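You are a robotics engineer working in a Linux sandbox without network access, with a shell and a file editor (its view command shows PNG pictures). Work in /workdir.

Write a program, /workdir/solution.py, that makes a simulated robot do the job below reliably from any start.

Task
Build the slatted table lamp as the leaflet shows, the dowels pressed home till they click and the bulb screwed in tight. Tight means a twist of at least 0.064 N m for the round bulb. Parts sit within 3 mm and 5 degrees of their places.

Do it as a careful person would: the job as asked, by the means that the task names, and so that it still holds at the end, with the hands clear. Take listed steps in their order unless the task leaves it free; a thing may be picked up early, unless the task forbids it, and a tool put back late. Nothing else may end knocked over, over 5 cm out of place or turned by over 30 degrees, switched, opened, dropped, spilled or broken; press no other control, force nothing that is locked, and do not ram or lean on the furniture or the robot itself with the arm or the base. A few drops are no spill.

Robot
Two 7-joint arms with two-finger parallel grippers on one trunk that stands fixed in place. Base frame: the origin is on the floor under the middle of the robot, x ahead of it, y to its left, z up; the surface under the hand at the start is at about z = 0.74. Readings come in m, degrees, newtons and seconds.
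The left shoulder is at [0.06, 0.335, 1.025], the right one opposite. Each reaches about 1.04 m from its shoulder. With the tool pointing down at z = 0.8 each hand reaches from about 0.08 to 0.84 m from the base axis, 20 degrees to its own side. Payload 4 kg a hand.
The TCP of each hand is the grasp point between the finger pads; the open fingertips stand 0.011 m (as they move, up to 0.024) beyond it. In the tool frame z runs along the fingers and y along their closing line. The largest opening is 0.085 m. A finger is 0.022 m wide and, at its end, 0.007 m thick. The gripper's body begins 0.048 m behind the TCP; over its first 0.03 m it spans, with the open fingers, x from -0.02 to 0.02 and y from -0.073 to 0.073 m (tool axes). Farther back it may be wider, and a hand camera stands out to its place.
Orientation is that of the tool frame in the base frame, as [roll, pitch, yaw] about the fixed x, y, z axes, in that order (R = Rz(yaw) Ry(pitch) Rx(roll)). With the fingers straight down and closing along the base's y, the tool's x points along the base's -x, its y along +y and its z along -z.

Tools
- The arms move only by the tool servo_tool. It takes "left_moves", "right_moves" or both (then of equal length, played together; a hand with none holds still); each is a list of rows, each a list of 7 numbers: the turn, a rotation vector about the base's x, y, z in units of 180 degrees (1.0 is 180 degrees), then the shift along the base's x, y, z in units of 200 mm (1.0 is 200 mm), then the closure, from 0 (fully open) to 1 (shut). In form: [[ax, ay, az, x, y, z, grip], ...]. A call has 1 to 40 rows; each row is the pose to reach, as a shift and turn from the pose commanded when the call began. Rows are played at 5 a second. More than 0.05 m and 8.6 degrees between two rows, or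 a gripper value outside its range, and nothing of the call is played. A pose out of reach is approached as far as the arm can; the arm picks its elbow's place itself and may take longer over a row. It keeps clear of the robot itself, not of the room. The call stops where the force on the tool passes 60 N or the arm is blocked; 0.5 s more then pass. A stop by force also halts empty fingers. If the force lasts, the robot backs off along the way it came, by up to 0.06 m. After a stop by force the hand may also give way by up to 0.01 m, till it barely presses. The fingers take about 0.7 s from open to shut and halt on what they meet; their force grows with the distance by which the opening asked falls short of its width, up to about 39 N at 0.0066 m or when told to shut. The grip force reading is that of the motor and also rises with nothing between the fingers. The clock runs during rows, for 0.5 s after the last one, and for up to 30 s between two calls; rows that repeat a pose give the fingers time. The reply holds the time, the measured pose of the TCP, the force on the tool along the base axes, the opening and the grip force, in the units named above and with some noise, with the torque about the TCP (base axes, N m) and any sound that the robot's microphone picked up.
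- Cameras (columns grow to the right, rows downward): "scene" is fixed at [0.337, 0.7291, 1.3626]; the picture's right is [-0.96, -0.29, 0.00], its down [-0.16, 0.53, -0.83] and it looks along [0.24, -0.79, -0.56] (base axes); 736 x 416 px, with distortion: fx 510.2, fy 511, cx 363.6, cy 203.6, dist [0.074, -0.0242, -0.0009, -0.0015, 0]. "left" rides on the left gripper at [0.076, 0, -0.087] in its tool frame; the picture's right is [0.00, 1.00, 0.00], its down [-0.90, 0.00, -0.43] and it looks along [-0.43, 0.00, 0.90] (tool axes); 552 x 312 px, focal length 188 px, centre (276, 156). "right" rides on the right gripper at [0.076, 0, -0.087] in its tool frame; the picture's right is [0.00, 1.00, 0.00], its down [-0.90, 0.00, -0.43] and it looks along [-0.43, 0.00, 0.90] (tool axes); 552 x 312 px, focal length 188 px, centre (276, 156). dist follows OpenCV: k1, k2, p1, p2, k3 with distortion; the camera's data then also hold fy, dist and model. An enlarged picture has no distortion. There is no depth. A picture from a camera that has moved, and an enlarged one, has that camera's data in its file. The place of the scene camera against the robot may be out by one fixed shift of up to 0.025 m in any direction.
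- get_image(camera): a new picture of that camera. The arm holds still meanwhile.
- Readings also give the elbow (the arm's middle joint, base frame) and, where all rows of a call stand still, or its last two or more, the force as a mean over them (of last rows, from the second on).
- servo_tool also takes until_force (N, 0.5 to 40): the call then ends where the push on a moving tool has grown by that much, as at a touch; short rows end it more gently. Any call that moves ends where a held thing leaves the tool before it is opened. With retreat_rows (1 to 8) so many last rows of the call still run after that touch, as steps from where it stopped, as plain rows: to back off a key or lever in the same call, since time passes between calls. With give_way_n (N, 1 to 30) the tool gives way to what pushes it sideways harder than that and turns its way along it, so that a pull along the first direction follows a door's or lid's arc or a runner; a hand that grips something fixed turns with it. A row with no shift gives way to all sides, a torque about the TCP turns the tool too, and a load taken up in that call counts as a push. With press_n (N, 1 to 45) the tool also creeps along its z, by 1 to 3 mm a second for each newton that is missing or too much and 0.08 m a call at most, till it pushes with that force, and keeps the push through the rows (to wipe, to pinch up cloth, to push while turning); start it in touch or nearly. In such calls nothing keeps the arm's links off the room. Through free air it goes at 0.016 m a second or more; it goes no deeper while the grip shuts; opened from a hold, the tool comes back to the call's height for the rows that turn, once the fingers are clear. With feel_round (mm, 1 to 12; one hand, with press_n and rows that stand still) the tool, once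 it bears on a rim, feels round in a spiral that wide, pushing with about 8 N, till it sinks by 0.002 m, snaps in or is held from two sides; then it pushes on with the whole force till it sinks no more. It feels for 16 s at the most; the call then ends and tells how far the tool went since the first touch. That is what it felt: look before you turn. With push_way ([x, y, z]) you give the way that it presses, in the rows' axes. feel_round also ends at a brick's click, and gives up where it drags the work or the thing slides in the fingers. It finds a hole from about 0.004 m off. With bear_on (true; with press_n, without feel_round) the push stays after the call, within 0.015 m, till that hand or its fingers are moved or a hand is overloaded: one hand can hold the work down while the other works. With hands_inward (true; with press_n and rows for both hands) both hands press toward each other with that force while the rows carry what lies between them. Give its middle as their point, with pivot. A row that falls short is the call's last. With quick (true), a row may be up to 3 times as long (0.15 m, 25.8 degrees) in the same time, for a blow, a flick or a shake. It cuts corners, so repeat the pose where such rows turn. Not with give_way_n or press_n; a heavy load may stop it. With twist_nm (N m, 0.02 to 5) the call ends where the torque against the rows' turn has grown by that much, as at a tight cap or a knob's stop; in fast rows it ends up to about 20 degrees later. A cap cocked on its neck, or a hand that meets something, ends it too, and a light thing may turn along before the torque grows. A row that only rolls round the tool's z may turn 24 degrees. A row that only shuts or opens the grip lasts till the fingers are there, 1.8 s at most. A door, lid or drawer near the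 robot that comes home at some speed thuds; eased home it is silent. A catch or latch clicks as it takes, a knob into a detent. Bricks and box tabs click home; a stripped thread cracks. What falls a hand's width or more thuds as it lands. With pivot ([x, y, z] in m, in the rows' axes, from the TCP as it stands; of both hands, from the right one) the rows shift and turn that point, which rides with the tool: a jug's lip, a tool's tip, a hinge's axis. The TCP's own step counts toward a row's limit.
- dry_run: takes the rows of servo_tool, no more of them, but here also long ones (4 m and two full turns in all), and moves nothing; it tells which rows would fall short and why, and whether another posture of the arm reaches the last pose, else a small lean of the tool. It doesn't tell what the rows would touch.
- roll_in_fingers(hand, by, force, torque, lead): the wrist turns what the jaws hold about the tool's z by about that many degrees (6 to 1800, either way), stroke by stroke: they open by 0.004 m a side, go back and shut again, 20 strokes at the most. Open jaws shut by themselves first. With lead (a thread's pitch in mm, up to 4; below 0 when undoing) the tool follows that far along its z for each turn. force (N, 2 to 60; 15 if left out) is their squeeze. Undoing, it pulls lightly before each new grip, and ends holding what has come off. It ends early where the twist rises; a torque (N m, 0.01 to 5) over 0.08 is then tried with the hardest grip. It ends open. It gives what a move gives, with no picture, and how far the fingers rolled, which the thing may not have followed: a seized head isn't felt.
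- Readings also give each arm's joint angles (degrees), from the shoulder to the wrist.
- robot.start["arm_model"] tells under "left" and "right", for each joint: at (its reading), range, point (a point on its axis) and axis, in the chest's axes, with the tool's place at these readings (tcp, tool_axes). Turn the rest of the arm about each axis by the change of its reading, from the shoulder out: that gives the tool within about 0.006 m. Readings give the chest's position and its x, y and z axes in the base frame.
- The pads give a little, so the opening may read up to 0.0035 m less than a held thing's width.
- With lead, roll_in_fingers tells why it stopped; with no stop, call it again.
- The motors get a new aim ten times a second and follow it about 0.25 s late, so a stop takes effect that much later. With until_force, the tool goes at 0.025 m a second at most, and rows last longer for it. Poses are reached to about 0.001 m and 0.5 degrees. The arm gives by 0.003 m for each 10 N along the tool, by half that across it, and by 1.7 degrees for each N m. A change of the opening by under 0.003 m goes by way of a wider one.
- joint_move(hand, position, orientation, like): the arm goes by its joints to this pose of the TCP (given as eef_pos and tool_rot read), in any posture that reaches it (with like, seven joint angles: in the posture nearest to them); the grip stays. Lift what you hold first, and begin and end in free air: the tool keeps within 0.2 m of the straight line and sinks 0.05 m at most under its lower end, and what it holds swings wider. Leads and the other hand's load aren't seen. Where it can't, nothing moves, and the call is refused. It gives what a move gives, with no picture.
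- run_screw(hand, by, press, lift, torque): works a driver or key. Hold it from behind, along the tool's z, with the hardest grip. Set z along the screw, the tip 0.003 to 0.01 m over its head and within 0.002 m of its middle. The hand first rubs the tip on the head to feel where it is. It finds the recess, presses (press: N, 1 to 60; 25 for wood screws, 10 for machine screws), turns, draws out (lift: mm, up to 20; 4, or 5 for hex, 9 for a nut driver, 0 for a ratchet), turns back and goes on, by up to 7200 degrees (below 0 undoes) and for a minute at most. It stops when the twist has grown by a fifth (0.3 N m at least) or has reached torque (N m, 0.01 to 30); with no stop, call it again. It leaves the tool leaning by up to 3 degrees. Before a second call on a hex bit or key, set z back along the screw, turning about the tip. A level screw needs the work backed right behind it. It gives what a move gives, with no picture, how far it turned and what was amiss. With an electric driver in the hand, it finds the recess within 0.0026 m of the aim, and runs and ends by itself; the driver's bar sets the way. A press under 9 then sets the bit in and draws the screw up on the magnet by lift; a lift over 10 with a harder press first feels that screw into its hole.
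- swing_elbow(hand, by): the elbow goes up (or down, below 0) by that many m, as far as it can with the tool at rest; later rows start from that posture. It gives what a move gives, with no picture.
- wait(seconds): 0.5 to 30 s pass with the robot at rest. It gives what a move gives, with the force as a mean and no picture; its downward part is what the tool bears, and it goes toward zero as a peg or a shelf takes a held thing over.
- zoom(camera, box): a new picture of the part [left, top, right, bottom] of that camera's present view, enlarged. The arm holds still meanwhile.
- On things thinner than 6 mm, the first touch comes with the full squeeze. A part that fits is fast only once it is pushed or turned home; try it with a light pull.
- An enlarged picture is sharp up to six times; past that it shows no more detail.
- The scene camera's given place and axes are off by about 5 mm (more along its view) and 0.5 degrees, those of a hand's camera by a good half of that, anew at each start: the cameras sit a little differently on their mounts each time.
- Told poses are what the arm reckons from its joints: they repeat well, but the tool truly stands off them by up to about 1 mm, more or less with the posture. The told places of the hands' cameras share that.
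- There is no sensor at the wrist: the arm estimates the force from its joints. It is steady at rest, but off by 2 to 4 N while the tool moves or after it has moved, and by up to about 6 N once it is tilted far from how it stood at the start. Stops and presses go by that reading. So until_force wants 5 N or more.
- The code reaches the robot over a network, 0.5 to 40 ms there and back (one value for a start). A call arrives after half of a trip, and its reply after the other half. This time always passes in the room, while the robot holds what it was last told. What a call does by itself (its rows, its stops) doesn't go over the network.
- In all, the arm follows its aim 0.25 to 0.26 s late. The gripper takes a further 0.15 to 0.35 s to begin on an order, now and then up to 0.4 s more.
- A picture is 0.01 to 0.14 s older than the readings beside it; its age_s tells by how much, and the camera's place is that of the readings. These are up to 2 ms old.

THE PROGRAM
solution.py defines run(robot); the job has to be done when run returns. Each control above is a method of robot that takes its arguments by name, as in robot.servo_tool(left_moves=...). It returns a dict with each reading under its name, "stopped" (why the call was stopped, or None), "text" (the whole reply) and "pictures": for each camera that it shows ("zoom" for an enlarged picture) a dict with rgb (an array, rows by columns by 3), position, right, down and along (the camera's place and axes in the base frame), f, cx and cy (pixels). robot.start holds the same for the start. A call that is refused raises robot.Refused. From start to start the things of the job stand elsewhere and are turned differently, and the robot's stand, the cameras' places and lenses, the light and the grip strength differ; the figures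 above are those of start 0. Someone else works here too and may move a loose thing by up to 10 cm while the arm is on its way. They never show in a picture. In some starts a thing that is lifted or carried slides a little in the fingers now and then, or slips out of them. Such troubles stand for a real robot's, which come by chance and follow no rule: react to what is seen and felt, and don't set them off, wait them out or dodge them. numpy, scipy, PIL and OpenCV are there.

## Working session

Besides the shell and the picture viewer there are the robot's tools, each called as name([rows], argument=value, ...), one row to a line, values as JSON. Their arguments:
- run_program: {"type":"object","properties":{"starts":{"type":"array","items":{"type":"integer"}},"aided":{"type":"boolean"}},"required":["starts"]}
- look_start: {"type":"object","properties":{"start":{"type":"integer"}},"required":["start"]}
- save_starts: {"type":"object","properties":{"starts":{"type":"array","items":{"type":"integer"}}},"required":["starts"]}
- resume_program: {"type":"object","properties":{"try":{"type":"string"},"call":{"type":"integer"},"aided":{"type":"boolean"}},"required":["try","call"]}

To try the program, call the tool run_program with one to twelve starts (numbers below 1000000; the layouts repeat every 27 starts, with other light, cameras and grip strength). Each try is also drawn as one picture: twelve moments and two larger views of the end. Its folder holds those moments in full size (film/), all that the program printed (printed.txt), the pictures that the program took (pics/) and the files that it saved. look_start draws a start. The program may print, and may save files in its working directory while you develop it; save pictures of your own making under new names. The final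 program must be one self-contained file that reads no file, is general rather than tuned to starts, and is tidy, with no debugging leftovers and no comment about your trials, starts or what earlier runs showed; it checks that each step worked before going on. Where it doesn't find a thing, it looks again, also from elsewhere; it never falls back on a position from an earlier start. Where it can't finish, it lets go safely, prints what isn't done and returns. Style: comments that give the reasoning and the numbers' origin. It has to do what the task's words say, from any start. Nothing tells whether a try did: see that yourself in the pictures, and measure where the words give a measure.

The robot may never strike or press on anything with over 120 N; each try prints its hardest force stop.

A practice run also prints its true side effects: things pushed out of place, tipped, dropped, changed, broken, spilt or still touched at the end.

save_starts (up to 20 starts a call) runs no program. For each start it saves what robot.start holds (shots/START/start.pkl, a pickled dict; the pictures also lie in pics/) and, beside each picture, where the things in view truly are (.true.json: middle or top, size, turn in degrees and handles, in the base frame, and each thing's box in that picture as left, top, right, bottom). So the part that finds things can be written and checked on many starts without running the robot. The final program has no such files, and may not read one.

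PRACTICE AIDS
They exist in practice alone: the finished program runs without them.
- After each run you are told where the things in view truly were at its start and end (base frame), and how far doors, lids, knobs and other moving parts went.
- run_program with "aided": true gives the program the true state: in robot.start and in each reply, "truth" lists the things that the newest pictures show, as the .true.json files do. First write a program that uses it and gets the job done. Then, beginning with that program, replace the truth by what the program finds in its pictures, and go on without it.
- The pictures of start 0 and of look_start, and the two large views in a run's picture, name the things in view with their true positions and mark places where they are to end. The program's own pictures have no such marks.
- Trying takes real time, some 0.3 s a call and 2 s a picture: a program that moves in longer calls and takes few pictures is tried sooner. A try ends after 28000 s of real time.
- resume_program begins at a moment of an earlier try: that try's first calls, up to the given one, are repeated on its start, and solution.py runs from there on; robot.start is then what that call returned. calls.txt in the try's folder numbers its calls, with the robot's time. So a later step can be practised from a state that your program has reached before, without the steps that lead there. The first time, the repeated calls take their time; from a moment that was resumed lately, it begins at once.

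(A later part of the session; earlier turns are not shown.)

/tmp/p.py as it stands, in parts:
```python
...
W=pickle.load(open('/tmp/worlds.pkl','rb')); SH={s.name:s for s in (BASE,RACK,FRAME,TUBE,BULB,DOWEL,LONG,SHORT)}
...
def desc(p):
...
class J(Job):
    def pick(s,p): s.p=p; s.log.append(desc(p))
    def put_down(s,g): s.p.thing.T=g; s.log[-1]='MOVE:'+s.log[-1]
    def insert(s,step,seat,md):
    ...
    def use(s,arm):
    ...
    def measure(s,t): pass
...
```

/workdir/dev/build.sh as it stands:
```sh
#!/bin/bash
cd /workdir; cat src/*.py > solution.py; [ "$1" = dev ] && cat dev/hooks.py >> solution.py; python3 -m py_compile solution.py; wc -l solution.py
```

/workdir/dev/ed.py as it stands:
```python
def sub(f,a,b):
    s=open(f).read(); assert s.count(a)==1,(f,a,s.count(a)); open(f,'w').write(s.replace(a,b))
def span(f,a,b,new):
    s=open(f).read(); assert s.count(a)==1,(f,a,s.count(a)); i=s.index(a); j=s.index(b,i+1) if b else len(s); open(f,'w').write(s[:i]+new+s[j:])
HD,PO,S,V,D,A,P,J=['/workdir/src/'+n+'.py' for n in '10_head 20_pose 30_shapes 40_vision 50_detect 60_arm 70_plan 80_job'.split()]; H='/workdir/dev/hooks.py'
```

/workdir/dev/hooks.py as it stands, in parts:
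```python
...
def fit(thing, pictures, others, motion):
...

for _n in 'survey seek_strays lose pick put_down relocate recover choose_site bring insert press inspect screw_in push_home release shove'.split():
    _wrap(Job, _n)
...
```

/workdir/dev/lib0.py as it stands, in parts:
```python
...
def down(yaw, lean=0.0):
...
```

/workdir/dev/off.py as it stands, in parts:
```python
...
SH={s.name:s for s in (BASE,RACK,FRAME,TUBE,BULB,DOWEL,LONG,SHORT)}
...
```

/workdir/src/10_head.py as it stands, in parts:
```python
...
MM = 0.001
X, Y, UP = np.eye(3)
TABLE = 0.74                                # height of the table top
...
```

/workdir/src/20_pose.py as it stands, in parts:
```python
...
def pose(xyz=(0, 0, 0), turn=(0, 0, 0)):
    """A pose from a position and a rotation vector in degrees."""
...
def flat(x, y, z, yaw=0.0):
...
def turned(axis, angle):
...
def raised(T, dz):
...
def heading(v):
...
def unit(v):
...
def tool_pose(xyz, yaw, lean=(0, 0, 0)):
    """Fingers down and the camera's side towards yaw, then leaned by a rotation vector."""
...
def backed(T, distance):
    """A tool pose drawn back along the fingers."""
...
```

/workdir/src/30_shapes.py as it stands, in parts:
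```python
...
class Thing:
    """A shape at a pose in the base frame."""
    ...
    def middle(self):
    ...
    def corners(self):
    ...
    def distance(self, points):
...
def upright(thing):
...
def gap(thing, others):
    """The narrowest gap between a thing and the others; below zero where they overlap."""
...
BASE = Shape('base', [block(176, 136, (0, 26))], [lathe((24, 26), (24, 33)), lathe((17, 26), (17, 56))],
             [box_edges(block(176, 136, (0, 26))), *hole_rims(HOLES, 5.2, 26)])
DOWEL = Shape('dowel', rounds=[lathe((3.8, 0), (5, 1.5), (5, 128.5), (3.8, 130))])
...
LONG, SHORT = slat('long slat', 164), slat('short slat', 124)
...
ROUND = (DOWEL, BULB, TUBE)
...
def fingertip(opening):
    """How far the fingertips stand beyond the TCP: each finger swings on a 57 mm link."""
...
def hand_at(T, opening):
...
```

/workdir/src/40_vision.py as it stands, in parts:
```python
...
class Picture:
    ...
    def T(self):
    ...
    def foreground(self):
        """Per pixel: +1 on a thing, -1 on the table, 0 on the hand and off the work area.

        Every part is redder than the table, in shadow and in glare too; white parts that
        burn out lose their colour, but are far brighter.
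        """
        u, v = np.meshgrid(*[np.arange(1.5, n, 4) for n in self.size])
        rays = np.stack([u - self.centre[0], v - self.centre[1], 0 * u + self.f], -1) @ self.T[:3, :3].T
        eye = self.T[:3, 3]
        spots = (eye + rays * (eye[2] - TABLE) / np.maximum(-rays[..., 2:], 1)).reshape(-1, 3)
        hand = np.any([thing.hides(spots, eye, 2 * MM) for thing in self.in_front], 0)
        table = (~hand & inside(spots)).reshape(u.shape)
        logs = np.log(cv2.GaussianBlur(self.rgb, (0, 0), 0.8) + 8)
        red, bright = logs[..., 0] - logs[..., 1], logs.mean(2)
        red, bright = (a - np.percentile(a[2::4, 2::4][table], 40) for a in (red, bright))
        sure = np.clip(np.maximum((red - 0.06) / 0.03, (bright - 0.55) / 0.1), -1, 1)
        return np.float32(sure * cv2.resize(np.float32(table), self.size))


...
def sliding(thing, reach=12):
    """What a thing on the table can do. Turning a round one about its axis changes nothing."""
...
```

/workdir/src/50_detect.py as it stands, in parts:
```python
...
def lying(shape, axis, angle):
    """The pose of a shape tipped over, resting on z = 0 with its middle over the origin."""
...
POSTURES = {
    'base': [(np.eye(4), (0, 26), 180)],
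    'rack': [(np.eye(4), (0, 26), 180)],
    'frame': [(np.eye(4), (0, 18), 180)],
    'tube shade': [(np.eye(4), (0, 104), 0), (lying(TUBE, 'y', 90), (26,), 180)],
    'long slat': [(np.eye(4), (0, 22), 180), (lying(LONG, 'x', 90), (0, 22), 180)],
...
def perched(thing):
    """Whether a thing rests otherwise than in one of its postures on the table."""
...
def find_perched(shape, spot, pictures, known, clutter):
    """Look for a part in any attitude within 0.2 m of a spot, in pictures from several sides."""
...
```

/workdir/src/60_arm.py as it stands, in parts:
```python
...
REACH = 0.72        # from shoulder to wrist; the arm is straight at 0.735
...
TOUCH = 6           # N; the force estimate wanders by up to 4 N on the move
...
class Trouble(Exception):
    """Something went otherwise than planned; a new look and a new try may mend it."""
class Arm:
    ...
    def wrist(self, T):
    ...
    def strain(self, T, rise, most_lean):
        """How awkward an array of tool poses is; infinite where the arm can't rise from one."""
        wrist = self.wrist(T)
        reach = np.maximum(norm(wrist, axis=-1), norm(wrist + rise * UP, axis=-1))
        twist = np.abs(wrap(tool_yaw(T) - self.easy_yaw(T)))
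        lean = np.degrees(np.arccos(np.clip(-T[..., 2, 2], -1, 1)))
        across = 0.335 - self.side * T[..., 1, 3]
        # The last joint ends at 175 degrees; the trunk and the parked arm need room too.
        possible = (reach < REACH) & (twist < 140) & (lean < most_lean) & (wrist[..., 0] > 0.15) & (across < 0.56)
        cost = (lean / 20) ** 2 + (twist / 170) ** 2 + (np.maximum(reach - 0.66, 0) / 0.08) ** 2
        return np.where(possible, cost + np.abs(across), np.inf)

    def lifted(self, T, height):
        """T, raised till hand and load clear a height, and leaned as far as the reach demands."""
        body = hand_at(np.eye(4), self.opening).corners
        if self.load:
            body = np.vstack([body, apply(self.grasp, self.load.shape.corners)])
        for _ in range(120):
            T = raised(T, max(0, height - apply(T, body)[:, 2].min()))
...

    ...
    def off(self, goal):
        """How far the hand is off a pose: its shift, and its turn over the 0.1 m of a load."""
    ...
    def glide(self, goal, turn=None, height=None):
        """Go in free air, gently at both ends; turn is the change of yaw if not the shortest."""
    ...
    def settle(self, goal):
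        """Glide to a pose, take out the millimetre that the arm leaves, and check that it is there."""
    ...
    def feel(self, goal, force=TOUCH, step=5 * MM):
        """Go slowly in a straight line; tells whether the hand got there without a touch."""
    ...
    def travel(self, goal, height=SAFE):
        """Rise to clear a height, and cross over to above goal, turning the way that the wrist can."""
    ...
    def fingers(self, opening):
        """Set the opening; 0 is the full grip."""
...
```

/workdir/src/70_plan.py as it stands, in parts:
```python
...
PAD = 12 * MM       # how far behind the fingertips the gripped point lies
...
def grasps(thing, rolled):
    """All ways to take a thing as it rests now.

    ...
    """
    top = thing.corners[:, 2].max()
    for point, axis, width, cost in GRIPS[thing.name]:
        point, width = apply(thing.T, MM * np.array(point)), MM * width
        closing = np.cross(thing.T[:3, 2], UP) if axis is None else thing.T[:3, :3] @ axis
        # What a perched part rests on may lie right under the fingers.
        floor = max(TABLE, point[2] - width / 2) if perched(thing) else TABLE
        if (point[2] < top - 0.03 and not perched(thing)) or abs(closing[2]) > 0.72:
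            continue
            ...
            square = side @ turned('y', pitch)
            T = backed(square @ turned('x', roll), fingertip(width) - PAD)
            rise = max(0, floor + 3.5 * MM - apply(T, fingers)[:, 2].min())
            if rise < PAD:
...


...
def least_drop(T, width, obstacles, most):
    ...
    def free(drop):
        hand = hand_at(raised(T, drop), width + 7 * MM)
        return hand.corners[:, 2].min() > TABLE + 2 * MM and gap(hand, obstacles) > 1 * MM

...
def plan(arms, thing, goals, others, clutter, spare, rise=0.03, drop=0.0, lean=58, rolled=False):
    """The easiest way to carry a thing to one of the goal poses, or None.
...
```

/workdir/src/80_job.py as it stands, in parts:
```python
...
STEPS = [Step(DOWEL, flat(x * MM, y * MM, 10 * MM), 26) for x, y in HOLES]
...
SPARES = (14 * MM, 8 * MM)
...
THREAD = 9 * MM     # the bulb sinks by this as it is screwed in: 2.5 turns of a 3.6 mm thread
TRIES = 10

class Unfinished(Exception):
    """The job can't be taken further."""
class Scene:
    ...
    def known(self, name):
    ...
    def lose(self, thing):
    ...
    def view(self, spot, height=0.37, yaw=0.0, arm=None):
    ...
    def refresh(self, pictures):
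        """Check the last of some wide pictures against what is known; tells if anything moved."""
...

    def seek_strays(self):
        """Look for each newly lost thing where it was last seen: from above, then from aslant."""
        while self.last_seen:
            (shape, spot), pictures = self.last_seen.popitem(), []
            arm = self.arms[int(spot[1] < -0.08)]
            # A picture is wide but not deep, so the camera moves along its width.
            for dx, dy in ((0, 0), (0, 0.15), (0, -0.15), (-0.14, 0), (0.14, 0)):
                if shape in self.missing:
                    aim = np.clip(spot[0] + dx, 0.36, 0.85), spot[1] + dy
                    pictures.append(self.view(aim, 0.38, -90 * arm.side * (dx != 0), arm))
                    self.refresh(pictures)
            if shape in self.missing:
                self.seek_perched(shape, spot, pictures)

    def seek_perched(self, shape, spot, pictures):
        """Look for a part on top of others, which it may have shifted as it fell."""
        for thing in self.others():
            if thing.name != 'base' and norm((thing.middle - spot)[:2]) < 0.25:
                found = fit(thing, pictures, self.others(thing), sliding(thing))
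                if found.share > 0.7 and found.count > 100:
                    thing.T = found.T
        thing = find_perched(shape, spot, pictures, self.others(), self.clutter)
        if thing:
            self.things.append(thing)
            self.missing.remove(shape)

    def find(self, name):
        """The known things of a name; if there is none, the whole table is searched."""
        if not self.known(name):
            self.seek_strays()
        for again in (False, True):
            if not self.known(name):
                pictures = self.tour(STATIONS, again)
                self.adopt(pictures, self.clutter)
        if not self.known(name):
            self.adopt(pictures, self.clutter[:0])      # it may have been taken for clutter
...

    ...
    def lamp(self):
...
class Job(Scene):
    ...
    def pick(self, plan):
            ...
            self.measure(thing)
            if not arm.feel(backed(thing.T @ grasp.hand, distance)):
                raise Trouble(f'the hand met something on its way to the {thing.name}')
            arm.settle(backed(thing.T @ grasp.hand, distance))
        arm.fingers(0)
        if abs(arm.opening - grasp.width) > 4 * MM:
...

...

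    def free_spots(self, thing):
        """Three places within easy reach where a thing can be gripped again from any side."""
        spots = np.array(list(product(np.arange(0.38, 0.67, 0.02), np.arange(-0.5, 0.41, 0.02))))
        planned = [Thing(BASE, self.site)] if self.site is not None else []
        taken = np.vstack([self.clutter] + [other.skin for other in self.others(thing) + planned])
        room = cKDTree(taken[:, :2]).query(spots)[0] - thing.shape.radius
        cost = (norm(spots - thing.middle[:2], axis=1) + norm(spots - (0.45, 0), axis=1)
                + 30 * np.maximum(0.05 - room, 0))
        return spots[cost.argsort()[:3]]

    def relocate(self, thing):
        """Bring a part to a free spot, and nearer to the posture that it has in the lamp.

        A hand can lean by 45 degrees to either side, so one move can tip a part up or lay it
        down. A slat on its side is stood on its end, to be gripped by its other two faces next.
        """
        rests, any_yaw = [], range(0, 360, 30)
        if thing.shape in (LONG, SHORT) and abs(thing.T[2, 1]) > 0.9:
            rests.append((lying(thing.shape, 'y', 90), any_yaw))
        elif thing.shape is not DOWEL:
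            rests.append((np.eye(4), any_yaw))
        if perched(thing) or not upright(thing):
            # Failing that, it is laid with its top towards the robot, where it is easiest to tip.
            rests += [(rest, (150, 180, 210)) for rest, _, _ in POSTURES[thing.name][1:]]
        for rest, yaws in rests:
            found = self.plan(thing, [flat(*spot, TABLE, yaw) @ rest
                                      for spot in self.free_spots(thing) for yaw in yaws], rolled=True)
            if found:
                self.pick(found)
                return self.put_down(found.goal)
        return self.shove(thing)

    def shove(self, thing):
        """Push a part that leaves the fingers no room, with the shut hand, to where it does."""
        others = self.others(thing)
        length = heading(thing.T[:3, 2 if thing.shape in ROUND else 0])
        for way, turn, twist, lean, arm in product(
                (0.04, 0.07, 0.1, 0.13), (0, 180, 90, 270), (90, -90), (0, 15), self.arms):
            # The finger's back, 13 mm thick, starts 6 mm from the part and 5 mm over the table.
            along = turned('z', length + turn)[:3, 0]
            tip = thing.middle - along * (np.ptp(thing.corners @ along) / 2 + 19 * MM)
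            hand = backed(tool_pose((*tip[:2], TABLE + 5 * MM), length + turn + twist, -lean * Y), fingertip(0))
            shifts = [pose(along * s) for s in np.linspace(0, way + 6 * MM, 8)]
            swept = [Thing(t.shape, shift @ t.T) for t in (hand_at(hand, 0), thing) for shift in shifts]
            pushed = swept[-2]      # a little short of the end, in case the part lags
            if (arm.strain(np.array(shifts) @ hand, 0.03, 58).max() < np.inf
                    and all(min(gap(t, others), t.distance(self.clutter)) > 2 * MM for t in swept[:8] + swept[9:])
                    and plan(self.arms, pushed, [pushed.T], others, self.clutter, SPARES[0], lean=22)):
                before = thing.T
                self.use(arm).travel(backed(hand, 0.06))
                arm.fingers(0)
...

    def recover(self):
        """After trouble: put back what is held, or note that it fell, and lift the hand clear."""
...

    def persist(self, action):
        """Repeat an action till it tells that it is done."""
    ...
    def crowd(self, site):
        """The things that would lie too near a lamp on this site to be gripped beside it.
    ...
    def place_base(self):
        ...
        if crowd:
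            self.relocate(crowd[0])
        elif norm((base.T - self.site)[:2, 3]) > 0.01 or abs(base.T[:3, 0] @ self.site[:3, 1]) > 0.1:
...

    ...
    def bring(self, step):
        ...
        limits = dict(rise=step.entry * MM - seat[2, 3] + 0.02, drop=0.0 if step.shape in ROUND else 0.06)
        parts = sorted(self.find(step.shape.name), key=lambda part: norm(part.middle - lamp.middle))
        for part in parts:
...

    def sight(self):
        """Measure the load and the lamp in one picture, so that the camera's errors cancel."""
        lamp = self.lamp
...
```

```bash
cd /workdir && cat > /tmp/e.py <<'E'
exec(open('/workdir/dev/ed.py').read())
sub(V,'''        Every part is redder than the table, in shadow and in glare too; white parts that
        burn out lose their colour, but are far brighter.
''','''        Every part is redder than the table, in shadow and in glare too. Pale parts lose their
        colour in strong light, but are then far brighter, or near the red channel's limit of 255.
''')
sub(V,'''        logs = np.log(cv2.GaussianBlur(self.rgb, (0, 0), 0.8) + 8)
''','''        rgb = cv2.GaussianBlur(self.rgb, (0, 0), 0.8)
        logs = np.log(rgb + 8)
''')
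sub(V,"np.clip(np.maximum((red - 0.06) / 0.03, (bright - 0.55) / 0.1), -1, 1)","np.max([(red - 0.06) / 0.03, (bright - 0.55) / 0.1, (rgb[..., 0] - 230) / 8], 0).clip(-1, 1)")
span(A,"        # The last joint ends at 175 degrees;","\n    def lifted",'''        near = norm(wrist[..., :2], axis=-1)
        # The last joint ends at 175 degrees; the trunk and the parked arm need room too. With
        # the wrist nearer than 0.26 m, the upper arm would have to swing through the vertical.
        possible = ((reach < REACH) & (near > 0.26) & (twist < 140) & (lean < most_lean)
                    & (wrist[..., 0] > 0.15) & (across < 0.56))
        cramp = np.maximum(reach - 0.66, 0) + np.maximum(0.34 - near, 0)
        cost = (lean / 20) ** 2 + (twist / 170) ** 2 + (cramp / 0.08) ** 2
        return np.where(possible, cost + np.abs(across), np.inf)
''')
sub(P,'''        # What a perched part rests on may lie right under the fingers.
        floor = max(TABLE, point[2] - width / 2) if perched(thing) else TABLE
''','''        # What a perched part rests on may lie right under the fingers. They keep 3.5 mm above
        # that, but must all but touch it to get under the middle of a lying dowel.
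        floor = max(TABLE, point[2] - width / 2) if perched(thing) else TABLE
        floor += (0.5 if thing.shape is DOWEL else 3.5) * MM
''')
sub(P,"floor + 3.5 * MM - apply","floor - apply")
sub(P,"> TABLE + 2 * MM and gap","> TABLE and gap")
sub(J,"TRIES = 10","TRIES = 20")
sub(J,'''            if not arm.feel(backed(thing.T @ grasp.hand, distance)):
                raise Trouble(f'the hand met something on its way to the {thing.name}')
            arm.settle(backed(thing.T @ grasp.hand, distance))
''','''            hand = backed(thing.T @ grasp.hand, distance)
            if not arm.feel(hand) and arm.off(hand) > 4 * MM:
                raise Trouble(f'the hand met something on its way to the {thing.name}')
            arm.settle(hand)
''')
span(J,"    def seek_strays(self):","    def find(self",'''    def seek_strays(self):
        """Look for each newly lost thing where it was last seen: from above, then from aslant.

        A part that seems to lie within 8 mm of another may in truth lean on it.
        """
        while self.last_seen:
            (shape, spot), before, pictures = self.last_seen.popitem(), self.others(), []
            arm = self.arms[int(spot[1] < -0.08)]
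            # A picture is wide but not deep, so the camera moves along its width.
            for dx, dy in ((0, 0), (0, 0.15), (0, -0.15), (-0.14, 0), (0.14, 0)) * (shape in self.missing):
                aim = np.clip(spot[0] + dx, 0.42, 0.85), spot[1] + dy
                pictures.append(self.view(aim, 0.38, -90 * arm.side * (dx != 0), arm))
                self.refresh(pictures)
                found = [thing for thing in self.known(shape.name) if thing not in before][:1]
                if found and (found[0].name == 'base' or gap(found[0], self.others(*found)) > 8 * MM):
                    break
            else:
                if pictures and shape.name != 'base':
                    self.seek_perched(shape, spot, pictures, found)

    def seek_perched(self, shape, spot, pictures, doubtful):
        """Look for a part on top of others, which it may have shifted as it fell."""
        for thing in self.others(*doubtful):
            if thing.name != 'base' and norm((thing.middle - spot)[:2]) < 0.25:
                found = fit(thing, pictures, self.others(thing), sliding(thing))
                if found.share > 0.7 and found.count > 100:
                    thing.T = found.T
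        thing = find_perched(shape, spot, pictures, self.others(*doubtful), self.clutter)
        if thing and not doubtful:
            self.things.append(thing)
            self.missing.remove(shape)
        elif thing and perched(thing):
            doubtful[0].T = thing.T

''')
span(J,"    def relocate(self, thing):","    def recover",'''    def relocate(self, thing):
        """Bring a part to a free spot, and nearer to its posture in the lamp; tells if it could.

        A hand can lean by 45 degrees to either side, so one move can tip a part up or lay it
        down. A slat on its side is stood on its end, to be gripped by its other two faces next.
        """
        rests, any_yaw = [], range(0, 360, 30)
        if thing.shape in (LONG, SHORT) and abs(thing.T[2, 1]) > 0.9:
            rests.append((lying(thing.shape, 'y', 90), any_yaw))
        elif thing.shape is not DOWEL:
            rests.append((np.eye(4), any_yaw))
        if perched(thing) or not upright(thing):
            # Failing that, it is laid with its top towards the robot, where it is easiest to tip.
            rests += [(rest, (150, 180, 210)) for rest, _, _ in POSTURES[thing.name][1:]]
        for rest, yaws in rests:
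            found = self.plan(thing, [flat(*spot, TABLE, yaw) @ rest
                                      for spot in self.free_spots(thing) for yaw in yaws], rolled=True)
            if found:
                self.pick(found)
                self.put_down(found.goal)
                return True
        return False

    def shove(self, thing):
        """Push a part with the shut hand to where it can be gripped; tells if it could."""
        others = self.others(thing)
        length = heading(thing.T[:3, 2 if thing.shape in ROUND else 0])
        for way, turn, aside, twist, lean, arm in product(
                (0.04, 0.07, 0.1, 0.13), (0, 180, 90, 270), (0, 9, -9), (90, -90), (0, 15), self.arms):
            # The finger's back, 13 mm thick, starts 6 mm from the part and 2.5 mm over the table.
            along, across = turned('z', length + turn)[:3, :2].T
            tip = thing.middle - along * (np.ptp(thing.corners @ along) / 2 + 19 * MM) + across * aside * MM
            hand = backed(tool_pose((*tip[:2], 0), length + turn + twist, -lean * Y), fingertip(0))
            hand = raised(hand, TABLE + 2.5 * MM - hand_at(hand, 0).corners[:, 2].min())
            shifts = [pose(along * s) for s in np.linspace(0, way + 6 * MM, 8)]
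            hands, parts = ([Thing(t.shape, shift @ t.T) for shift in shifts] for t in (hand_at(hand, 0), thing))
            pushed = parts[-2]      # a little short of the end, in case the part lags
            if (arm.strain(np.array(shifts) @ hand, 0.03, 58).max() < np.inf
                    and all(min(gap(t, others), t.distance(self.clutter)) > 2 * MM for t in hands)
                    and all(min(gap(t, others), t.distance(self.clutter) - 5 * MM) > -3 * MM for t in parts[1:])
                    and plan(self.arms, pushed, [pushed.T], others, self.clutter, SPARES[0], lean=22)):
                before = thing.T
                self.use(arm).travel(backed(hand, 0.06))
                arm.fingers(0)
                self.measure(thing)
                hand = thing.T @ inv(before) @ hand
                if not (arm.feel(hand) and arm.feel(shifts[-1] @ hand, force=2 * TOUCH)):
                    raise Trouble(f'the {thing.name} could not be pushed')
                thing.T = pose(along * way) @ thing.T
                self.lose(thing)
                arm.glide(pose(-6 * MM * along) @ arm.T)
                arm.glide(backed(arm.T, 0.05))
                return True
        return False

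    def free(self, thing):
        """Get a part out of an awkward place: lift it, else lift a neighbour away, else push it."""
        neighbours = sorted((other for other in self.others(thing) if other.name not in ('base', 'rack')
                             and gap(thing, [other]) < 0.025), key=lambda other: gap(thing, [other]))
        if not (any(map(self.relocate, [thing, *neighbours])) or (not perched(thing) and self.shove(thing))):
            raise Unfinished(f'there is no way to grip the {thing.name}')

    def tidy(self):
        """Find what was lost. If a part lies on others, lay it on the table and tell so.

        A dowel is centred by the pads however it lies, so it is taken straight from there.
        """
        self.seek_strays()
        strays = [thing for thing in self.others() if perched(thing) and thing.shape is not DOWEL]
        if strays:
            self.free(strays[0])
        return bool(strays)

''')
sub(J,"            self.relocate(crowd[0])","            self.free(crowd[0])")
span(J,"        parts = sorted(self.find(step.shape.name)","\n    def sight",'''        parts = sorted(self.find(step.shape.name), key=lambda part: (not perched(part), norm(part.middle - lamp.middle)))
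        # Leaning far, the hand comes close to the lamp; that is kept for a dowel that lies.
        for part, lean in product(parts, (22, 58) if step.shape is DOWEL else (22,)):
            found = self.plan(part, goals, lean=lean, **limits)
            if found:
                seat = inv(lamp.T) @ found.goal
                self.pick(found)
                return self.insert(step, seat, limits['drop'])
        return self.free(parts[0])
''')
sub(H,"relocate recover","relocate free recover")
E
python3 /tmp/e.py; bash dev/build.sh dev; cat /tmp/p.py | head -40
```

```text
1957 solution.py
exec(open('/workdir/dev/off.py').read())
W=pickle.load(open('/tmp/worlds.pkl','rb')); SH={s.name:s for s in (BASE,RACK,FRAME,TUBE,BULB,DOWEL,LONG,SHORT)}
class R: start=pickle.load(open('/workdir/shots/0/start.pkl','rb'))
def desc(p):
    a=p.thing.T@p.grasp.hand; b=p.goal@inv(p.grasp.held)
    return f"{p.arm.name[0]}{p.thing.name[:2]}{norm(tool_lean(a)):.0f}/{norm(tool_lean(b)):.0f}"+('T' if p.spare<0.01 else '')
class J(Job):
    def pick(s,p): s.p=p; s.log.append(desc(p))
    def put_down(s,g): s.p.thing.T=g; s.log[-1]='MOVE:'+s.log[-1]
    def insert(s,step,seat,md):
        d=least_drop(s.lamp.T@seat@inv(s.p.grasp.held),s.p.grasp.width,s.others(s.p.thing),md)
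        if d: s.log[-1]+=f"d{d*1000:.0f}"
        s.p.thing.T=s.p.goal; s.lose(s.p.thing); s.fast=True
    def inspect(s,step): return 0
    def use(s,arm):
        class A:
            def __getattr__(a,n): return lambda *x,**k: True
        for n in ('travel','fingers','feel','glide'): setattr(arm,n,lambda *x,**k: True)
        s.log.append('SHOVE'); return arm
    def measure(s,t): pass
for s in (range(27,39) if len(sys.argv)<2 else map(int,sys.argv[1:])):
    t0=time.time(); j=J(R); j.log=[]; j.things=[Thing(SH[n],T) for n,T in W[s][0]]; j.clutter=W[s][1]; j.missing=[]
    try:
        j.persist(j.place_base)
        while j.done<15: j.persist(j.advance)
    except Unfinished as e: j.log.append('FAIL '+str(e))
    print(s,round(time.time()-t0),j.lamp.T[:2,3].round(2),' '.join(j.log))
```

```bash
cd /workdir && cat > /tmp/q.py <<'E'
src=open('/tmp/p.py').read(); exec(src[:src.index('for s in (range')])
import copy
class J2(J):
    def lose(s,t):
        if sys._getframe(1).f_code.co_name!='shove': J.lose(s,t)
name=sys.argv[1]; shape=SH[name]; rng=np.random.default_rng(int(sys.argv[2]))
for s in list(W)[:12]:
    j=J2(R); j.log=[]; j.things=[Thing(SH[n],T) for n,T in W[s][0]]; j.clutter=W[s][1]; j.missing=[]
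    j.persist(j.place_base)
    k=max(i for i,st in enumerate(STEPS) if st.shape is shape)
    while j.done<k: j.persist(j.advance)
    state=[(t.shape,t.T) for t in j.things]; out=[]
    for trial in range(3):
        j.things=[Thing(*a) for a in state]; j.done=k; j.missing=[]; j.last_seen={}; j.log=[]
        part=j.known(name)[0]; a,b=part.middle,j.lamp.middle
        while True:
            xy=(a+(b-a)*rng.random())[:2]+rng.normal(0,0.06,2); part.T=flat(*xy,TABLE,rng.uniform(0,360))@POSTURES[name][1][0]
            g=gap(part,j.others(part))
            if 0<g<(0.003 if trial==0 else 1) and part.distance(j.clutter)>0 and xy[0]>0.3: break
        t0=time.time()
        try: j.persist(j.advance)
        except Unfinished as e: j.log.append('FAIL '+str(e)[:12])
        out.append(f'({xy[0]:.2f},{xy[1]:.2f} g{g*1000:.0f} {time.time()-t0:.0f}s) '+' '.join(j.log[:6]))
    print(s,' | '.join(out),flush=True)
E
(python3 /tmp/q.py dowel 0 > /tmp/q1.txt 2>&1 &) ; python3 /tmp/q.py bulb 0; sleep 20; cat /tmp/q1.txt
```

```text
27 (0.59,0.05 g0 4s) MOVE:rtu10/10 FAIL there is no  | (0.71,0.03 g8 1s) MOVE:rbu10/10T MOVE:rbu0/0 MOVE:rbu45/37 rbu0/0 | (0.71,-0.11 g70 0s) MOVE:rbu0/0 MOVE:rbu45/37 rbu0/0
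28 (0.62,-0.06 g2 0s) MOVE:rbu0/0 MOVE:rbu35/47T rbu0/0 | (0.52,0.12 g13 0s) MOVE:lbu35/47 lbu0/0 | (0.65,0.07 g9 0s) MOVE:lbu0/0T MOVE:lbu45/37 lbu0/0
29 (0.60,0.16 g1 4s) MOVE:lbu10/10T MOVE:lbu0/0 MOVE:lbu0/0 MOVE:lbu0/0 MOVE:lbu0/0 MOVE:lbu0/0 | (0.65,0.07 g70 0s) MOVE:lbu35/47 lbu0/0 | (0.72,0.10 g70 0s) MOVE:lbu10/10 MOVE:lbu45/37 lbu0/0
30 (0.61,0.14 g2 1s) MOVE:lbu0/0T MOVE:lbu35/47 lbu0/0 | (0.54,0.27 g36 0s) MOVE:lbu0/0 MOVE:lbu45/37 lbu0/0 | (0.52,0.18 g4 0s) MOVE:lbu45/37 lbu0/0
31 (0.47,0.13 g2 1s) MOVE:rlo0/0 MOVE:lbu0/0 MOVE:lbu45/37 lbu0/0 | (0.57,0.20 g10 0s) MOVE:lbu35/47 lbu0/0 | (0.45,-0.00 g6 8s) MOVE:rtu0/0 FAIL there is no 
32 (0.62,0.15 g3 0s) MOVE:lbu0/0T MOVE:lbu45/37 lbu0/0 | (0.58,0.15 g18 0s) MOVE:lbu45/37 lbu0/0 | (0.53,0.14 g22 0s) MOVE:lbu35/47 lbu0/0
33 (0.54,0.15 g2 1s) MOVE:llo0/0 MOVE:lbu35/47 lbu0/0 | (0.63,-0.02 g16 0s) MOVE:rbu0/0 MOVE:rbu45/37 rbu0/0 | (0.60,-0.01 g12 0s) MOVE:lbu35/47 rbu0/0
34 (0.71,0.15 g1 1s) MOVE:llo0/0 MOVE:lbu0/0 MOVE:rbu45/37T rbu0/0 | (0.67,0.04 g30 3s) MOVE:lbu20/20 MOVE:rbu0/0 MOVE:rbu0/0 MOVE:rbu0/0 MOVE:rbu0/0 MOVE:rbu0/0 | (0.62,-0.03 g39 3s) MOVE:rbu10/10 MOVE:rbu0/0 MOVE:rbu0/0 MOVE:rbu0/0 MOVE:rbu0/0 MOVE:rbu0/0
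35 (0.64,0.01 g3 3s) FAIL there is no  | (0.70,-0.10 g59 0s) MOVE:rbu0/0 MOVE:rbu35/47 rbu0/0 | (0.71,0.05 g4 0s) MOVE:lbu10/10 MOVE:lbu35/47 rbu0/0
36 (0.55,0.09 g1 6s) FAIL there is no  | (0.59,0.15 g51 0s) MOVE:lbu0/0 MOVE:lbu35/47 lbu0/0 | (0.49,0.15 g9 0s) MOVE:lbu0/0 MOVE:lbu45/37 lbu0/0
37 (0.65,-0.24 g1 0s) MOVE:rbu45/37 lbu0/0 | (0.56,0.08 g8 0s) MOVE:lbu45/37T lbu0/0 | (0.55,-0.03 g2 3s) FAIL there is no 
38 (0.68,-0.09 g3 3s) MOVE:rtu0/0 MOVE:rbu0/0 MOVE:rbu0/0 MOVE:rbu0/0 MOVE:rbu0/0 MOVE:rbu0/0 | (0.65,-0.06 g17 0s) MOVE:rbu35/47T rbu0/0 | (0.69,-0.03 g14 1s) MOVE:rlo0/0 MOVE:rbu0/0 MOVE:lbu0/0 MOVE:lbu45/37 lbu0/0
27 (0.62,0.09 g1 2s) MOVE:rdo10/10T rdo45/45 | (0.56,0.12 g23 1s) rdo35/55T | (0.73,0.19 g1 6s) MOVE:llo10/10 FAIL there is no 
28 (0.57,0.06 g2 0s) ldo45/45 | (0.63,-0.07 g14 0s) rdo45/45T | (0.53,0.10 g9 0s) rdo45/45
29 (0.62,0.13 g0 1s) MOVE:ltu0/0 ldo45/45 | (0.61,0.01 g29 0s) rdo45/45 | (0.68,0.24 g2 0s) ldo45/45
30 (0.67,0.20 g2 0s) ldo45/45 | (0.71,0.17 g15 0s) ldo45/45 | (0.68,0.16 g16 1s) ldo35/55
31 (0.50,0.09 g3 0s) ldo45/45 | (0.65,0.13 g2 0s) ldo45/45 | (0.60,0.10 g4 0s) ldo45/45
32 (0.64,0.12 g1 0s) ldo35/55 | (0.65,0.13 g4 2s) MOVE:llo21/20 ldo35/55 | (0.70,0.21 g25 0s) ldo45/45
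33 (0.65,0.09 g1 0s) rdo55/35 | (0.68,0.19 g0 0s) ldo55/35T | (0.54,0.09 g3 3s) MOVE:rdo0/0T rdo45/45
34 (0.53,0.10 g1 0s) ldo45/45 | (0.51,-0.03 g14 0s) rdo45/45 | (0.72,0.21 g11 0s) rdo35/55
35 (0.53,0.13 g2 0s) ldo35/55 | (0.67,0.09 g3 0s) ldo45/45 | (0.66,0.18 g16 0s) rdo45/45
36 (0.52,0.07 g0 1s) MOVE:ldo0/0T ldo45/45 | (0.71,0.21 g19 0s) rdo45/45 | (0.90,0.32 g70 0s) FAIL there is no 
37 (0.52,0.12 g1 0s) ldo35/55 | (0.59,0.34 g19 0s) ldo45/45 | (0.78,0.42 g11 0s) ldo45/45T
38 (0.48,0.03 g2 0s) ldo35/55 | (0.54,0.08 g19 0s) rdo45/45 | (0.56,0.07 g28 0s) ldo45/45
```

```bash
cd /workdir && cat > /tmp/e.py <<'E'
exec(open('/workdir/dev/ed.py').read())
span(J,"    def free_spots(self, thing):","    def free(self",'''    def free_spots(self, thing):
        """Six places within easy reach where a thing can be gripped again from any side."""
        spots = np.array(list(product(np.arange(0.38, 0.67, 0.02), np.arange(-0.5, 0.41, 0.02))))
        planned = [Thing(BASE, self.site)] if self.site is not None else []
        taken = np.vstack([self.clutter] + [other.skin for other in self.others(thing) + planned])
        room = cKDTree(taken[:, :2]).query(spots)[0] - thing.shape.radius
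        cost = (norm(spots - thing.middle[:2], axis=1) + norm(spots - (0.45, 0), axis=1)
                + 30 * np.maximum(0.05 - room, 0))
        chosen = []
        for i in cost.argsort():
            if (room[i] > 0.02 or not chosen) and all(norm(spots[i] - spot) > 0.05 for spot in chosen):
                chosen.append(spots[i])
        return chosen[:6]

    def relocate(self, thing):
        """Bring a part to a free spot, and nearer to its posture in the lamp; tells if it could.

        A hand can lean by 45 degrees to either side, so one move can tip a part up. A slat on
        its side is stood on its end, to be gripped by its other two faces next.
        """
        spots, shape = self.free_spots(thing), thing.shape

        def everywhere(rest):
            return [flat(*spot, TABLE, yaw) @ rest for spot in spots for yaw in range(0, 360, 30)]

        def righting(part):
            on_side = shape in (LONG, SHORT) and abs(part.T[2, 1]) > 0.9
            return everywhere(lying(shape, 'y', 90) if on_side else np.eye(4))

        found = shape is not DOWEL and self.plan(thing, righting(thing), rolled=True)
        if not found and (perched(thing) or not upright(thing)):
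            # Then it is laid where, and in such a way that, the next move can tip it up.
            laid = (Thing(shape, T) for rest, _, _ in POSTURES[thing.name][1:] for T in everywhere(rest))
            goals = [part.T for part in laid
                     if plan(self.arms, part, righting(part), self.others(thing), self.clutter, SPARES[0])]
            found = goals and self.plan(thing, goals, rolled=True)
        if found:
            self.pick(found)
            self.put_down(found.goal)
        return bool(found)

    def shove(self, thing):
        """Push a part with the shut hand to where it has the most room; tells if it could."""
        others = self.others(thing)

        def room(body, way):
            """The gaps round a thing as it goes this way."""
            moved = [Thing(body.shape, pose(s * way) @ body.T) for s in np.linspace(0, 1, 6)]
            return [min(gap(t, others), t.distance(self.clutter), 0.03) for t in moved]

        length = heading(thing.T[:3, 2 if thing.shape in ROUND else 0])
        ways = [far * turned('z', length + turn)[:3, 0] for far in (0.04, 0.08, 0.12) for turn in range(0, 360, 30)]
        ways = sorted((way for way in ways if min(room(thing, way)) > -3 * MM), key=lambda way: -room(thing, way)[-1])
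        for way, aside, twist, lean, arm in product(
                ways, (0, 9, -9), (90, -90, 0, 180), (0 * Y, -20 * Y, 20 * Y, -20 * X, 20 * X), self.arms):
            # The fingers, up to 13 mm from their middle, start 6 mm from the part's rear end.
            along, corners = unit(way), thing.corners
            rear = corners[corners @ along < (corners @ along).min() + 3 * MM].mean(0)
            tip = rear - along * 19 * MM + np.cross(UP, along) * aside * MM
            hand = backed(tool_pose(tip, heading(way) + twist, lean), fingertip(0))
            hand = raised(hand, TABLE + 2.5 * MM - hand_at(hand, 0).corners[:, 2].min())
            push = pose(way + 6 * MM * along)
            if (arm.strain(np.array([hand, push @ hand]), 0.03, 58).max() < np.inf
                    and gap(hand_at(hand, 0), [thing]) > 2 * MM
                    and min(room(hand_at(hand, 0), push[:3, 3])) > 2 * MM):
                before = thing.T
                self.use(arm).travel(backed(hand, 0.06))
                arm.fingers(0)
                self.measure(thing)
                hand = thing.T @ inv(before) @ hand
                if not (arm.feel(hand) and arm.feel(push @ hand, force=2 * TOUCH)):
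                    raise Trouble(f'the {thing.name} could not be pushed')
                thing.T = pose(way) @ thing.T
                self.lose(thing)
                arm.glide(backed(pose(-6 * MM * along) @ arm.T, 0.05))
                return True
        return False

''')
E
python3 /tmp/e.py; (python3 /tmp/q.py dowel 1 > /tmp/q1.txt 2>&1 &) ; python3 /tmp/q.py bulb 0; sleep 5; cat /tmp/q1.txt
```

```text
27 (0.59,0.05 g0 7s) MOVE:ltu0/0 SHOVE MOVE:rbu0/0 MOVE:rbu35/47 rbu0/0 | (0.71,0.03 g8 1s) MOVE:lbu10/10T MOVE:lbu35/47 lbu0/0 | (0.71,-0.11 g70 1s) MOVE:rbu0/0 MOVE:rbu35/47 rbu0/0
28 (0.62,-0.06 g2 1s) MOVE:rbu0/0 MOVE:rbu45/37 rbu0/0 | (0.52,0.12 g13 0s) MOVE:lbu35/47 lbu0/0 | (0.65,0.07 g9 1s) MOVE:lbu0/0T MOVE:lbu35/47 lbu0/0
29 (0.60,0.16 g1 2s) MOVE:lbu10/10T MOVE:rbu45/37 rbu0/0 | (0.65,0.07 g70 0s) MOVE:lbu35/47 lbu0/0 | (0.72,0.10 g70 2s) MOVE:lbu10/10 MOVE:rbu35/47 rbu0/0
30 (0.53,-0.21 g0 2s) MOVE:rsh0/0 MOVE:rbu35/47T rbu0/0 | (0.40,-0.22 g26 0s) MOVE:rbu45/37 rbu0/0 | (0.46,-0.31 g30 1s) MOVE:rbu0/0 MOVE:rbu35/47 rbu0/0
31 (0.47,0.13 g2 3s) MOVE:rlo0/0 MOVE:lbu0/0 MOVE:lbu45/37 lbu0/0 | (0.57,0.20 g10 0s) MOVE:lbu35/47 lbu0/0 | (0.45,-0.00 g6 7s) MOVE:rtu0/0 SHOVE MOVE:rbu0/0 MOVE:lbu35/47 lbu0/0
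32 (0.62,0.15 g3 1s) MOVE:lbu0/0T MOVE:lbu45/37 lbu0/0 | (0.58,0.15 g18 0s) MOVE:lbu45/37 lbu0/0 | (0.53,0.14 g22 0s) MOVE:lbu35/47 lbu0/0
33 (0.54,0.15 g2 2s) MOVE:llo0/0 MOVE:lbu35/47 lbu0/0 | (0.63,-0.02 g16 1s) MOVE:rbu0/0 MOVE:rbu45/37 rbu0/0 | (0.60,-0.01 g12 0s) MOVE:lbu35/47 lbu0/0
34 (0.71,0.15 g1 3s) MOVE:llo0/0 MOVE:lbu0/0 MOVE:lbu45/37 lbu0/0 | (0.67,0.04 g30 1s) MOVE:lbu20/20 MOVE:rbu45/37 rbu0/0 | (0.62,-0.03 g39 1s) MOVE:rbu10/10 MOVE:rbu35/47 rbu0/0
35 (0.64,0.01 g3 7s) SHOVE MOVE:rbu0/0 MOVE:rbu45/37 rbu0/0 | (0.70,-0.10 g59 1s) MOVE:rbu0/0 MOVE:rbu35/47 rbu0/0 | (0.71,0.05 g4 1s) MOVE:lbu10/10 MOVE:lbu35/47 lbu0/0
36 (0.55,0.09 g1 25s) SHOVE MOVE:lbu0/0 MOVE:lbu45/37 lbu0/0 | (0.59,0.15 g51 1s) MOVE:lbu0/0 MOVE:lbu45/37 lbu0/0 | (0.49,0.15 g9 1s) MOVE:rbu0/0 MOVE:rbu35/47 rbu0/0
37 (0.65,-0.24 g1 0s) MOVE:rbu45/37 rbu0/0 | (0.56,0.08 g8 0s) MOVE:lbu45/37T lbu0/0 | (0.55,-0.03 g2 8s) SHOVE MOVE:lbu45/37 lbu0/0
38 (0.68,-0.09 g3 3s) MOVE:rtu0/0 MOVE:rbu0/0 MOVE:rbu45/37 rbu0/0 | (0.65,-0.06 g17 0s) MOVE:lbu35/47T lbu0/0 | (0.69,-0.03 g14 2s) MOVE:llo0/0 MOVE:rbu0/0 MOVE:rbu35/47 rbu0/0
27 (0.62,0.27 g2 0s) ldo35/55 | (0.49,0.13 g19 0s) ldo35/55 | (0.55,0.11 g13 0s) rdo45/45
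28 (0.70,0.25 g1 0s) ldo45/45T | (0.70,0.16 g13 5s) MOVE:llo20/20 rdo45/45 | (0.50,0.13 g24 0s) ldo45/45
29 (0.48,0.14 g1 0s) ldo45/45 | (0.55,0.08 g4 0s) rdo45/45 | (0.81,0.45 g5 59s) SHOVE SHOVE SHOVE SHOVE SHOVE SHOVE
30 (0.64,0.35 g1 0s) ldo35/55 | (0.53,-0.08 g3 0s) rdo35/55 | (0.57,0.17 g11 0s) ldo35/55
31 (0.53,0.07 g2 5s) SHOVE ldo45/45 | (0.64,0.07 g7 0s) ldo35/55 | (0.66,0.12 g1 0s) ldo45/45
32 (0.60,0.11 g3 0s) ldo45/45 | (0.70,0.24 g1 0s) ldo45/45 | (0.70,0.30 g29 0s) ldo45/45
33 (0.64,0.16 g2 1s) ldo45/45 | (0.63,-0.04 g22 0s) rdo45/45 | (0.58,0.11 g10 3s) MOVE:ldo0/0 ldo45/45
34 (0.60,0.02 g0 0s) rdo35/55 | (0.59,-0.08 g47 0s) rdo45/45 | (0.55,-0.04 g15 0s) rdo35/55
35 (0.56,0.15 g1 0s) rdo55/35 | (0.63,0.07 g2 2s) MOVE:ldo0/0 ldo35/55 | (0.85,0.25 g12 0s) ldo45/45
36 (0.58,0.28 g2 4s) MOVE:llo0/0 ldo45/45 | (0.63,0.22 g8 0s) ldo45/45 | (0.61,0.32 g2 0s) ldo35/55
```

```bash
cd /workdir && (timeout 280 python3 /tmp/q.py 'long slat' 1 > /tmp/q1.txt 2>&1 &) ; timeout 280 python3 /tmp/q.py 'tube shade' 0 | cut -c1-260; sleep 5; cat /tmp/q1.txt | cut -c1-260; sed -i 's/^_DROP = .*/_DROP = 0.3/' dev/hooks.py; bash dev/build.sh dev
```

```text
27 (0.56,0.12 g1 1s) MOVE:ltu35/55 ltu0/0 | (0.50,0.14 g7 0s) MOVE:ltu45/45 ltu0/0 | (0.58,0.14 g6 0s) MOVE:rtu45/45 rtu0/0
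28 (0.53,-0.16 g1 1s) MOVE:rtu35/55T rtu0/0 | (0.73,-0.12 g70 0s) MOVE:ltu45/45 ltu0/0 | (0.74,-0.22 g70 0s) MOVE:rtu45/45 rtu0/0
29 (0.59,0.10 g2 0s) MOVE:ltu45/45 ltu0/0 | (0.54,0.19 g17 0s) MOVE:ltu45/45 ltu0/0 | (0.57,0.14 g30 0s) MOVE:ltu45/45 ltu0/0
30 (0.48,-0.09 g2 0s) MOVE:rtu45/45 rtu0/0 | (0.39,-0.03 g25 0s) MOVE:rtu45/45 rtu0/0 | (0.47,-0.08 g3 0s) MOVE:rtu45/45 rtu0/0
31 (0.46,-0.12 g1 0s) MOVE:rtu45/45 rtu0/0 | (0.43,-0.08 g29 0s) MOVE:rtu45/45 rtu0/0 | (0.34,-0.01 g11 0s) MOVE:rtu45/45 rtu0/0
32 (0.41,0.03 g3 0s) MOVE:rtu45/45 rtu0/0 | (0.46,0.10 g23 0s) MOVE:ltu45/45 ltu0/0 | (0.41,0.03 g26 0s) MOVE:ltu45/45 ltu0/0
33 (0.67,-0.04 g1 0s) MOVE:rtu45/45 rtu0/0 | (0.62,-0.08 g14 5s) MOVE:rtu0/0 MOVE:rtu35/55 rtu0/0 | (0.69,-0.07 g32 0s) MOVE:rtu45/45 rtu0/0
34 (0.55,0.02 g3 0s) MOVE:ltu45/45 ltu0/0 | (0.60,0.05 g22 0s) MOVE:ltu45/45 ltu0/0 | (0.58,-0.02 g36 0s) MOVE:ltu45/45 ltu0/0
35 (0.37,0.03 g2 0s) MOVE:rtu35/55 rtu0/0 | (0.40,-0.04 g44 0s) MOVE:ltu45/45 ltu0/0 | (0.41,0.00 g5 0s) MOVE:rtu45/45 rtu0/0
36 (0.41,-0.01 g3 0s) MOVE:rtu45/45 rtu0/0 | (0.39,-0.01 g15 0s) MOVE:rtu45/45 rtu0/0 | (0.42,0.05 g2 1s) MOVE:rtu35/55 rtu0/0
37 (0.57,0.07 g2 0s) MOVE:ltu45/45 ltu0/0 | (0.48,0.16 g11 0s) MOVE:rtu45/45 rtu0/0 | (0.46,0.15 g5 17s) SHOVE MOVE:ltu35/55 ltu0/0
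38 (0.71,-0.00 g1 0s) MOVE:rtu35/55 rtu0/0 | (0.62,-0.15 g6 0s) MOVE:rtu45/45 rtu0/0 | (0.63,-0.07 g2 0s) MOVE:ltu45/45 ltu0/0
27 (0.38,0.07 g1 7s) MOVE:llo45/45 FAIL there is no  | (0.42,0.17 g70 6s) MOVE:llo45/45 FAIL there is no  | (0.41,0.27 g70 8s) MOVE:llo45/45 FAIL there is no 
28 (0.44,0.10 g1 8s) MOVE:llo45/45 FAIL there is no  | (0.39,0.21 g70 9s) MOVE:rlo45/45 FAIL there is no  | (0.44,0.21 g70 6s) MOVE:llo45/45 FAIL there is no 

38 (0.62,0.02 g1 7s) MOVE:ldo0/0T ldo35/55 | (0.53,0.07 g27 0s) ldo45/45 | (0.51,0.12 g48 0s) rdo45/45
1970 solution.py
```

```bash
cd /workdir && cat > /tmp/r.py <<'E'
src=open('/tmp/p.py').read(); exec(src[:src.index('for s in (range')])
j=J(R); j.log=[]
for shape in (LONG,SHORT):
  for xy in ((0.42,0.2),(0.55,0.1),(0.6,-0.3)):
    o=[]
    for yaw in range(0,360,30):
        t=Thing(shape,flat(*xy,TABLE,yaw)@lying(shape,'y',90)); j.things=[t]
        p=j.plan(t,[flat(*xy,TABLE,a) for a in range(0,360,30)],rolled=True)
        o.append(desc(p) if p else '-')
    print(xy,len(list(grasps(t,False))),*o)
E
python3 /tmp/r.py
```

```text
(0.42, 0.2) 360 - - - - - - - - - - - -
(0.55, 0.1) 360 - - - - - - - - - - - -
(0.6, -0.3) 360 - - - - - - - - - - - -
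(0.42, 0.2) 280 - - - - - - - - - - - -
(0.55, 0.1) 280 - - - - - - - - - - - -
(0.6, -0.3) 280 - - - - - - - - - - - -
```

```bash
cd /workdir && cat > /tmp/e.py <<'E'
exec(open('/workdir/dev/ed.py').read())
sub(P,'''    top = thing.corners[:, 2].max()
''','''    top = thing.corners[:, 2].max()
    # A slat on its end is taken by the very fingertips, or they would meet the table before it lies.
    depth = 0 if thing.shape in (LONG, SHORT) and abs(thing.T[2, 0]) > 0.9 else PAD
''')
sub(P,"fingertip(width) - PAD)","fingertip(width) - depth)")
sub(P,"if (point[2] < top - 0.03 and not perched(thing)) or","if (point[2] < top - 0.03 and (upright(thing) or not depth)) or")
E
python3 /tmp/e.py; python3 /tmp/r.py; timeout 200 python3 /tmp/q.py 'long slat' 1 | cut -c1-260;  bash dev/build.sh dev
```

```text
(0.42, 0.2) 88 llo45/45 llo45/45 llo45/45 llo45/45 llo45/45 llo45/45 llo45/45 llo45/45 llo45/45 llo45/45 llo45/45 llo45/45
(0.55, 0.1) 88 llo45/45 llo45/45 llo45/45 llo45/45 llo45/45 llo45/45 llo45/45 llo45/45 llo45/45 llo45/45 llo45/45 llo45/45
(0.6, -0.3) 88 rlo45/45 rlo45/45 rlo45/45 rlo45/45 rlo45/45 rlo45/45 rlo45/45 rlo45/45 rlo45/45 rlo45/45 rlo45/45 rlo45/45
(0.42, 0.2) 44 lsh45/45 lsh45/45 lsh45/45 lsh45/45 lsh45/45 lsh45/45 lsh45/45 lsh45/45 lsh45/45 lsh45/45 lsh45/45 lsh45/45
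(0.55, 0.1) 44 lsh45/45 lsh45/45 lsh45/45 lsh45/45 lsh45/45 lsh45/45 lsh45/45 lsh45/45 lsh45/45 lsh45/45 lsh45/45 lsh45/45
(0.6, -0.3) 44 rsh45/45 rsh45/45 rsh45/45 rsh45/45 rsh45/45 rsh45/45 rsh45/45 rsh45/45 rsh45/45 rsh45/45 rsh45/45 rsh45/45
27 (0.38,0.07 g1 1s) MOVE:llo45/45 MOVE:llo45/45 llo0/0d18 | (0.42,0.17 g70 0s) MOVE:llo45/45 MOVE:llo45/45 llo0/0d18 | (0.41,0.27 g70 0s) MOVE:llo45/45 MOVE:llo45/45 llo0/0d18
28 (0.44,0.10 g1 1s) MOVE:llo45/45 MOVE:llo45/45 llo0/0d18 | (0.39,0.21 g70 1s) MOVE:rlo45/45 MOVE:llo45/45 llo0/0d18 | (0.44,0.21 g70 1s) MOVE:llo45/45 MOVE:llo45/45 llo0/0d18
29 (0.55,0.08 g2 1s) MOVE:rlo45/45 MOVE:llo45/45 llo0/0d18 | (0.41,0.20 g12 0s) MOVE:llo45/45 MOVE:llo45/45 llo0/0d18 | (0.69,0.09 g70 1s) MOVE:llo45/45 MOVE:llo45/45 llo0/0d18
30 (0.52,-0.08 g1 1s) MOVE:rlo45/45 MOVE:rlo45/45 rlo0/0d18 | (0.57,0.21 g38 1s) MOVE:llo45/45 MOVE:llo45/45 llo0/0d18 | (0.56,0.18 g11 1s) MOVE:llo35/55 MOVE:llo45/45 llo0/0d18
31 (0.55,0.11 g1 0s) MOVE:llo45/45 MOVE:llo45/45 llo0/0d18 | (0.35,0.40 g70 1s) MOVE:llo45/45 MOVE:llo45/45 llo0/0d18 | (0.45,0.16 g56 1s) MOVE:llo45/45 MOVE:llo45/45 llo0/0d18
32 (0.65,0.09 g1 0s) MOVE:llo45/45 MOVE:llo45/45 llo0/0d18 | (0.66,0.22 g6 1s) MOVE:llo45/45 MOVE:llo45/45 llo0/0d18 | (0.65,0.14 g18 1s) MOVE:rlo38/55 MOVE:llo45/45 llo0/0d18
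33 (0.54,-0.16 g1 1s) MOVE:rlo45/45 MOVE:rlo45/45 rlo0/0d18 | (0.53,-0.31 g70 1s) MOVE:rlo45/45 MOVE:rlo45/45 rlo0/0d18 | (0.57,-0.31 g36 1s) MOVE:rlo45/45 MOVE:rlo45/45 rlo0/0d18
34 (0.71,0.30 g1 1s) MOVE:llo36/55 MOVE:llo45/45 llo0/0d18 | (0.60,0.10 g70 1s) MOVE:llo45/45 MOVE:llo45/45 llo0/0d18 | (0.56,0.17 g70 1s) MOVE:llo45/45 MOVE:llo45/45 llo0/0d18
35 (0.62,0.07 g0 2s) MOVE:rlo36/55 MOVE:rlo45/45 rlo0/0d18 | (0.54,0.08 g4 1s) MOVE:rlo45/45 MOVE:rlo45/45 rlo0/0d18 | (0.63,0.33 g46 0s) MOVE:llo45/45 MOVE:llo45/45 llo0/0d18
36 (0.63,0.06 g2 9s) MOVE:rlo20/20 MOVE:rlo45/45 MOVE:llo45/45 llo0/0d18 | (0.61,0.17 g39 1s) MOVE:llo45/45 MOVE:llo45/45 llo0/0d18 | (0.64,0.21 g26 1s) MOVE:llo35/55 MOVE:llo45/45 llo0/0d18
37 (0.57,0.09 g1 1s) MOVE:rlo36/55 MOVE:llo45/45 llo0/0d18 | (0.56,0.13 g2 1s) MOVE:llo46/45 MOVE:llo45/45 llo0/0d18 | (0.60,0.23 g47 1s) MOVE:llo45/45 MOVE:llo45/45 llo0/0d18
38 (0.47,0.06 g2 1s) MOVE:rlo45/45 MOVE:llo45/45 llo0/0d18 | (0.46,0.29 g70 1s) MOVE:llo45/45 MOVE:llo45/45 llo0/0d18 | (0.44,0.07 g46 1s) MOVE:llo45/45 MOVE:llo45/45 llo0/0d18
1972 solution.py
```

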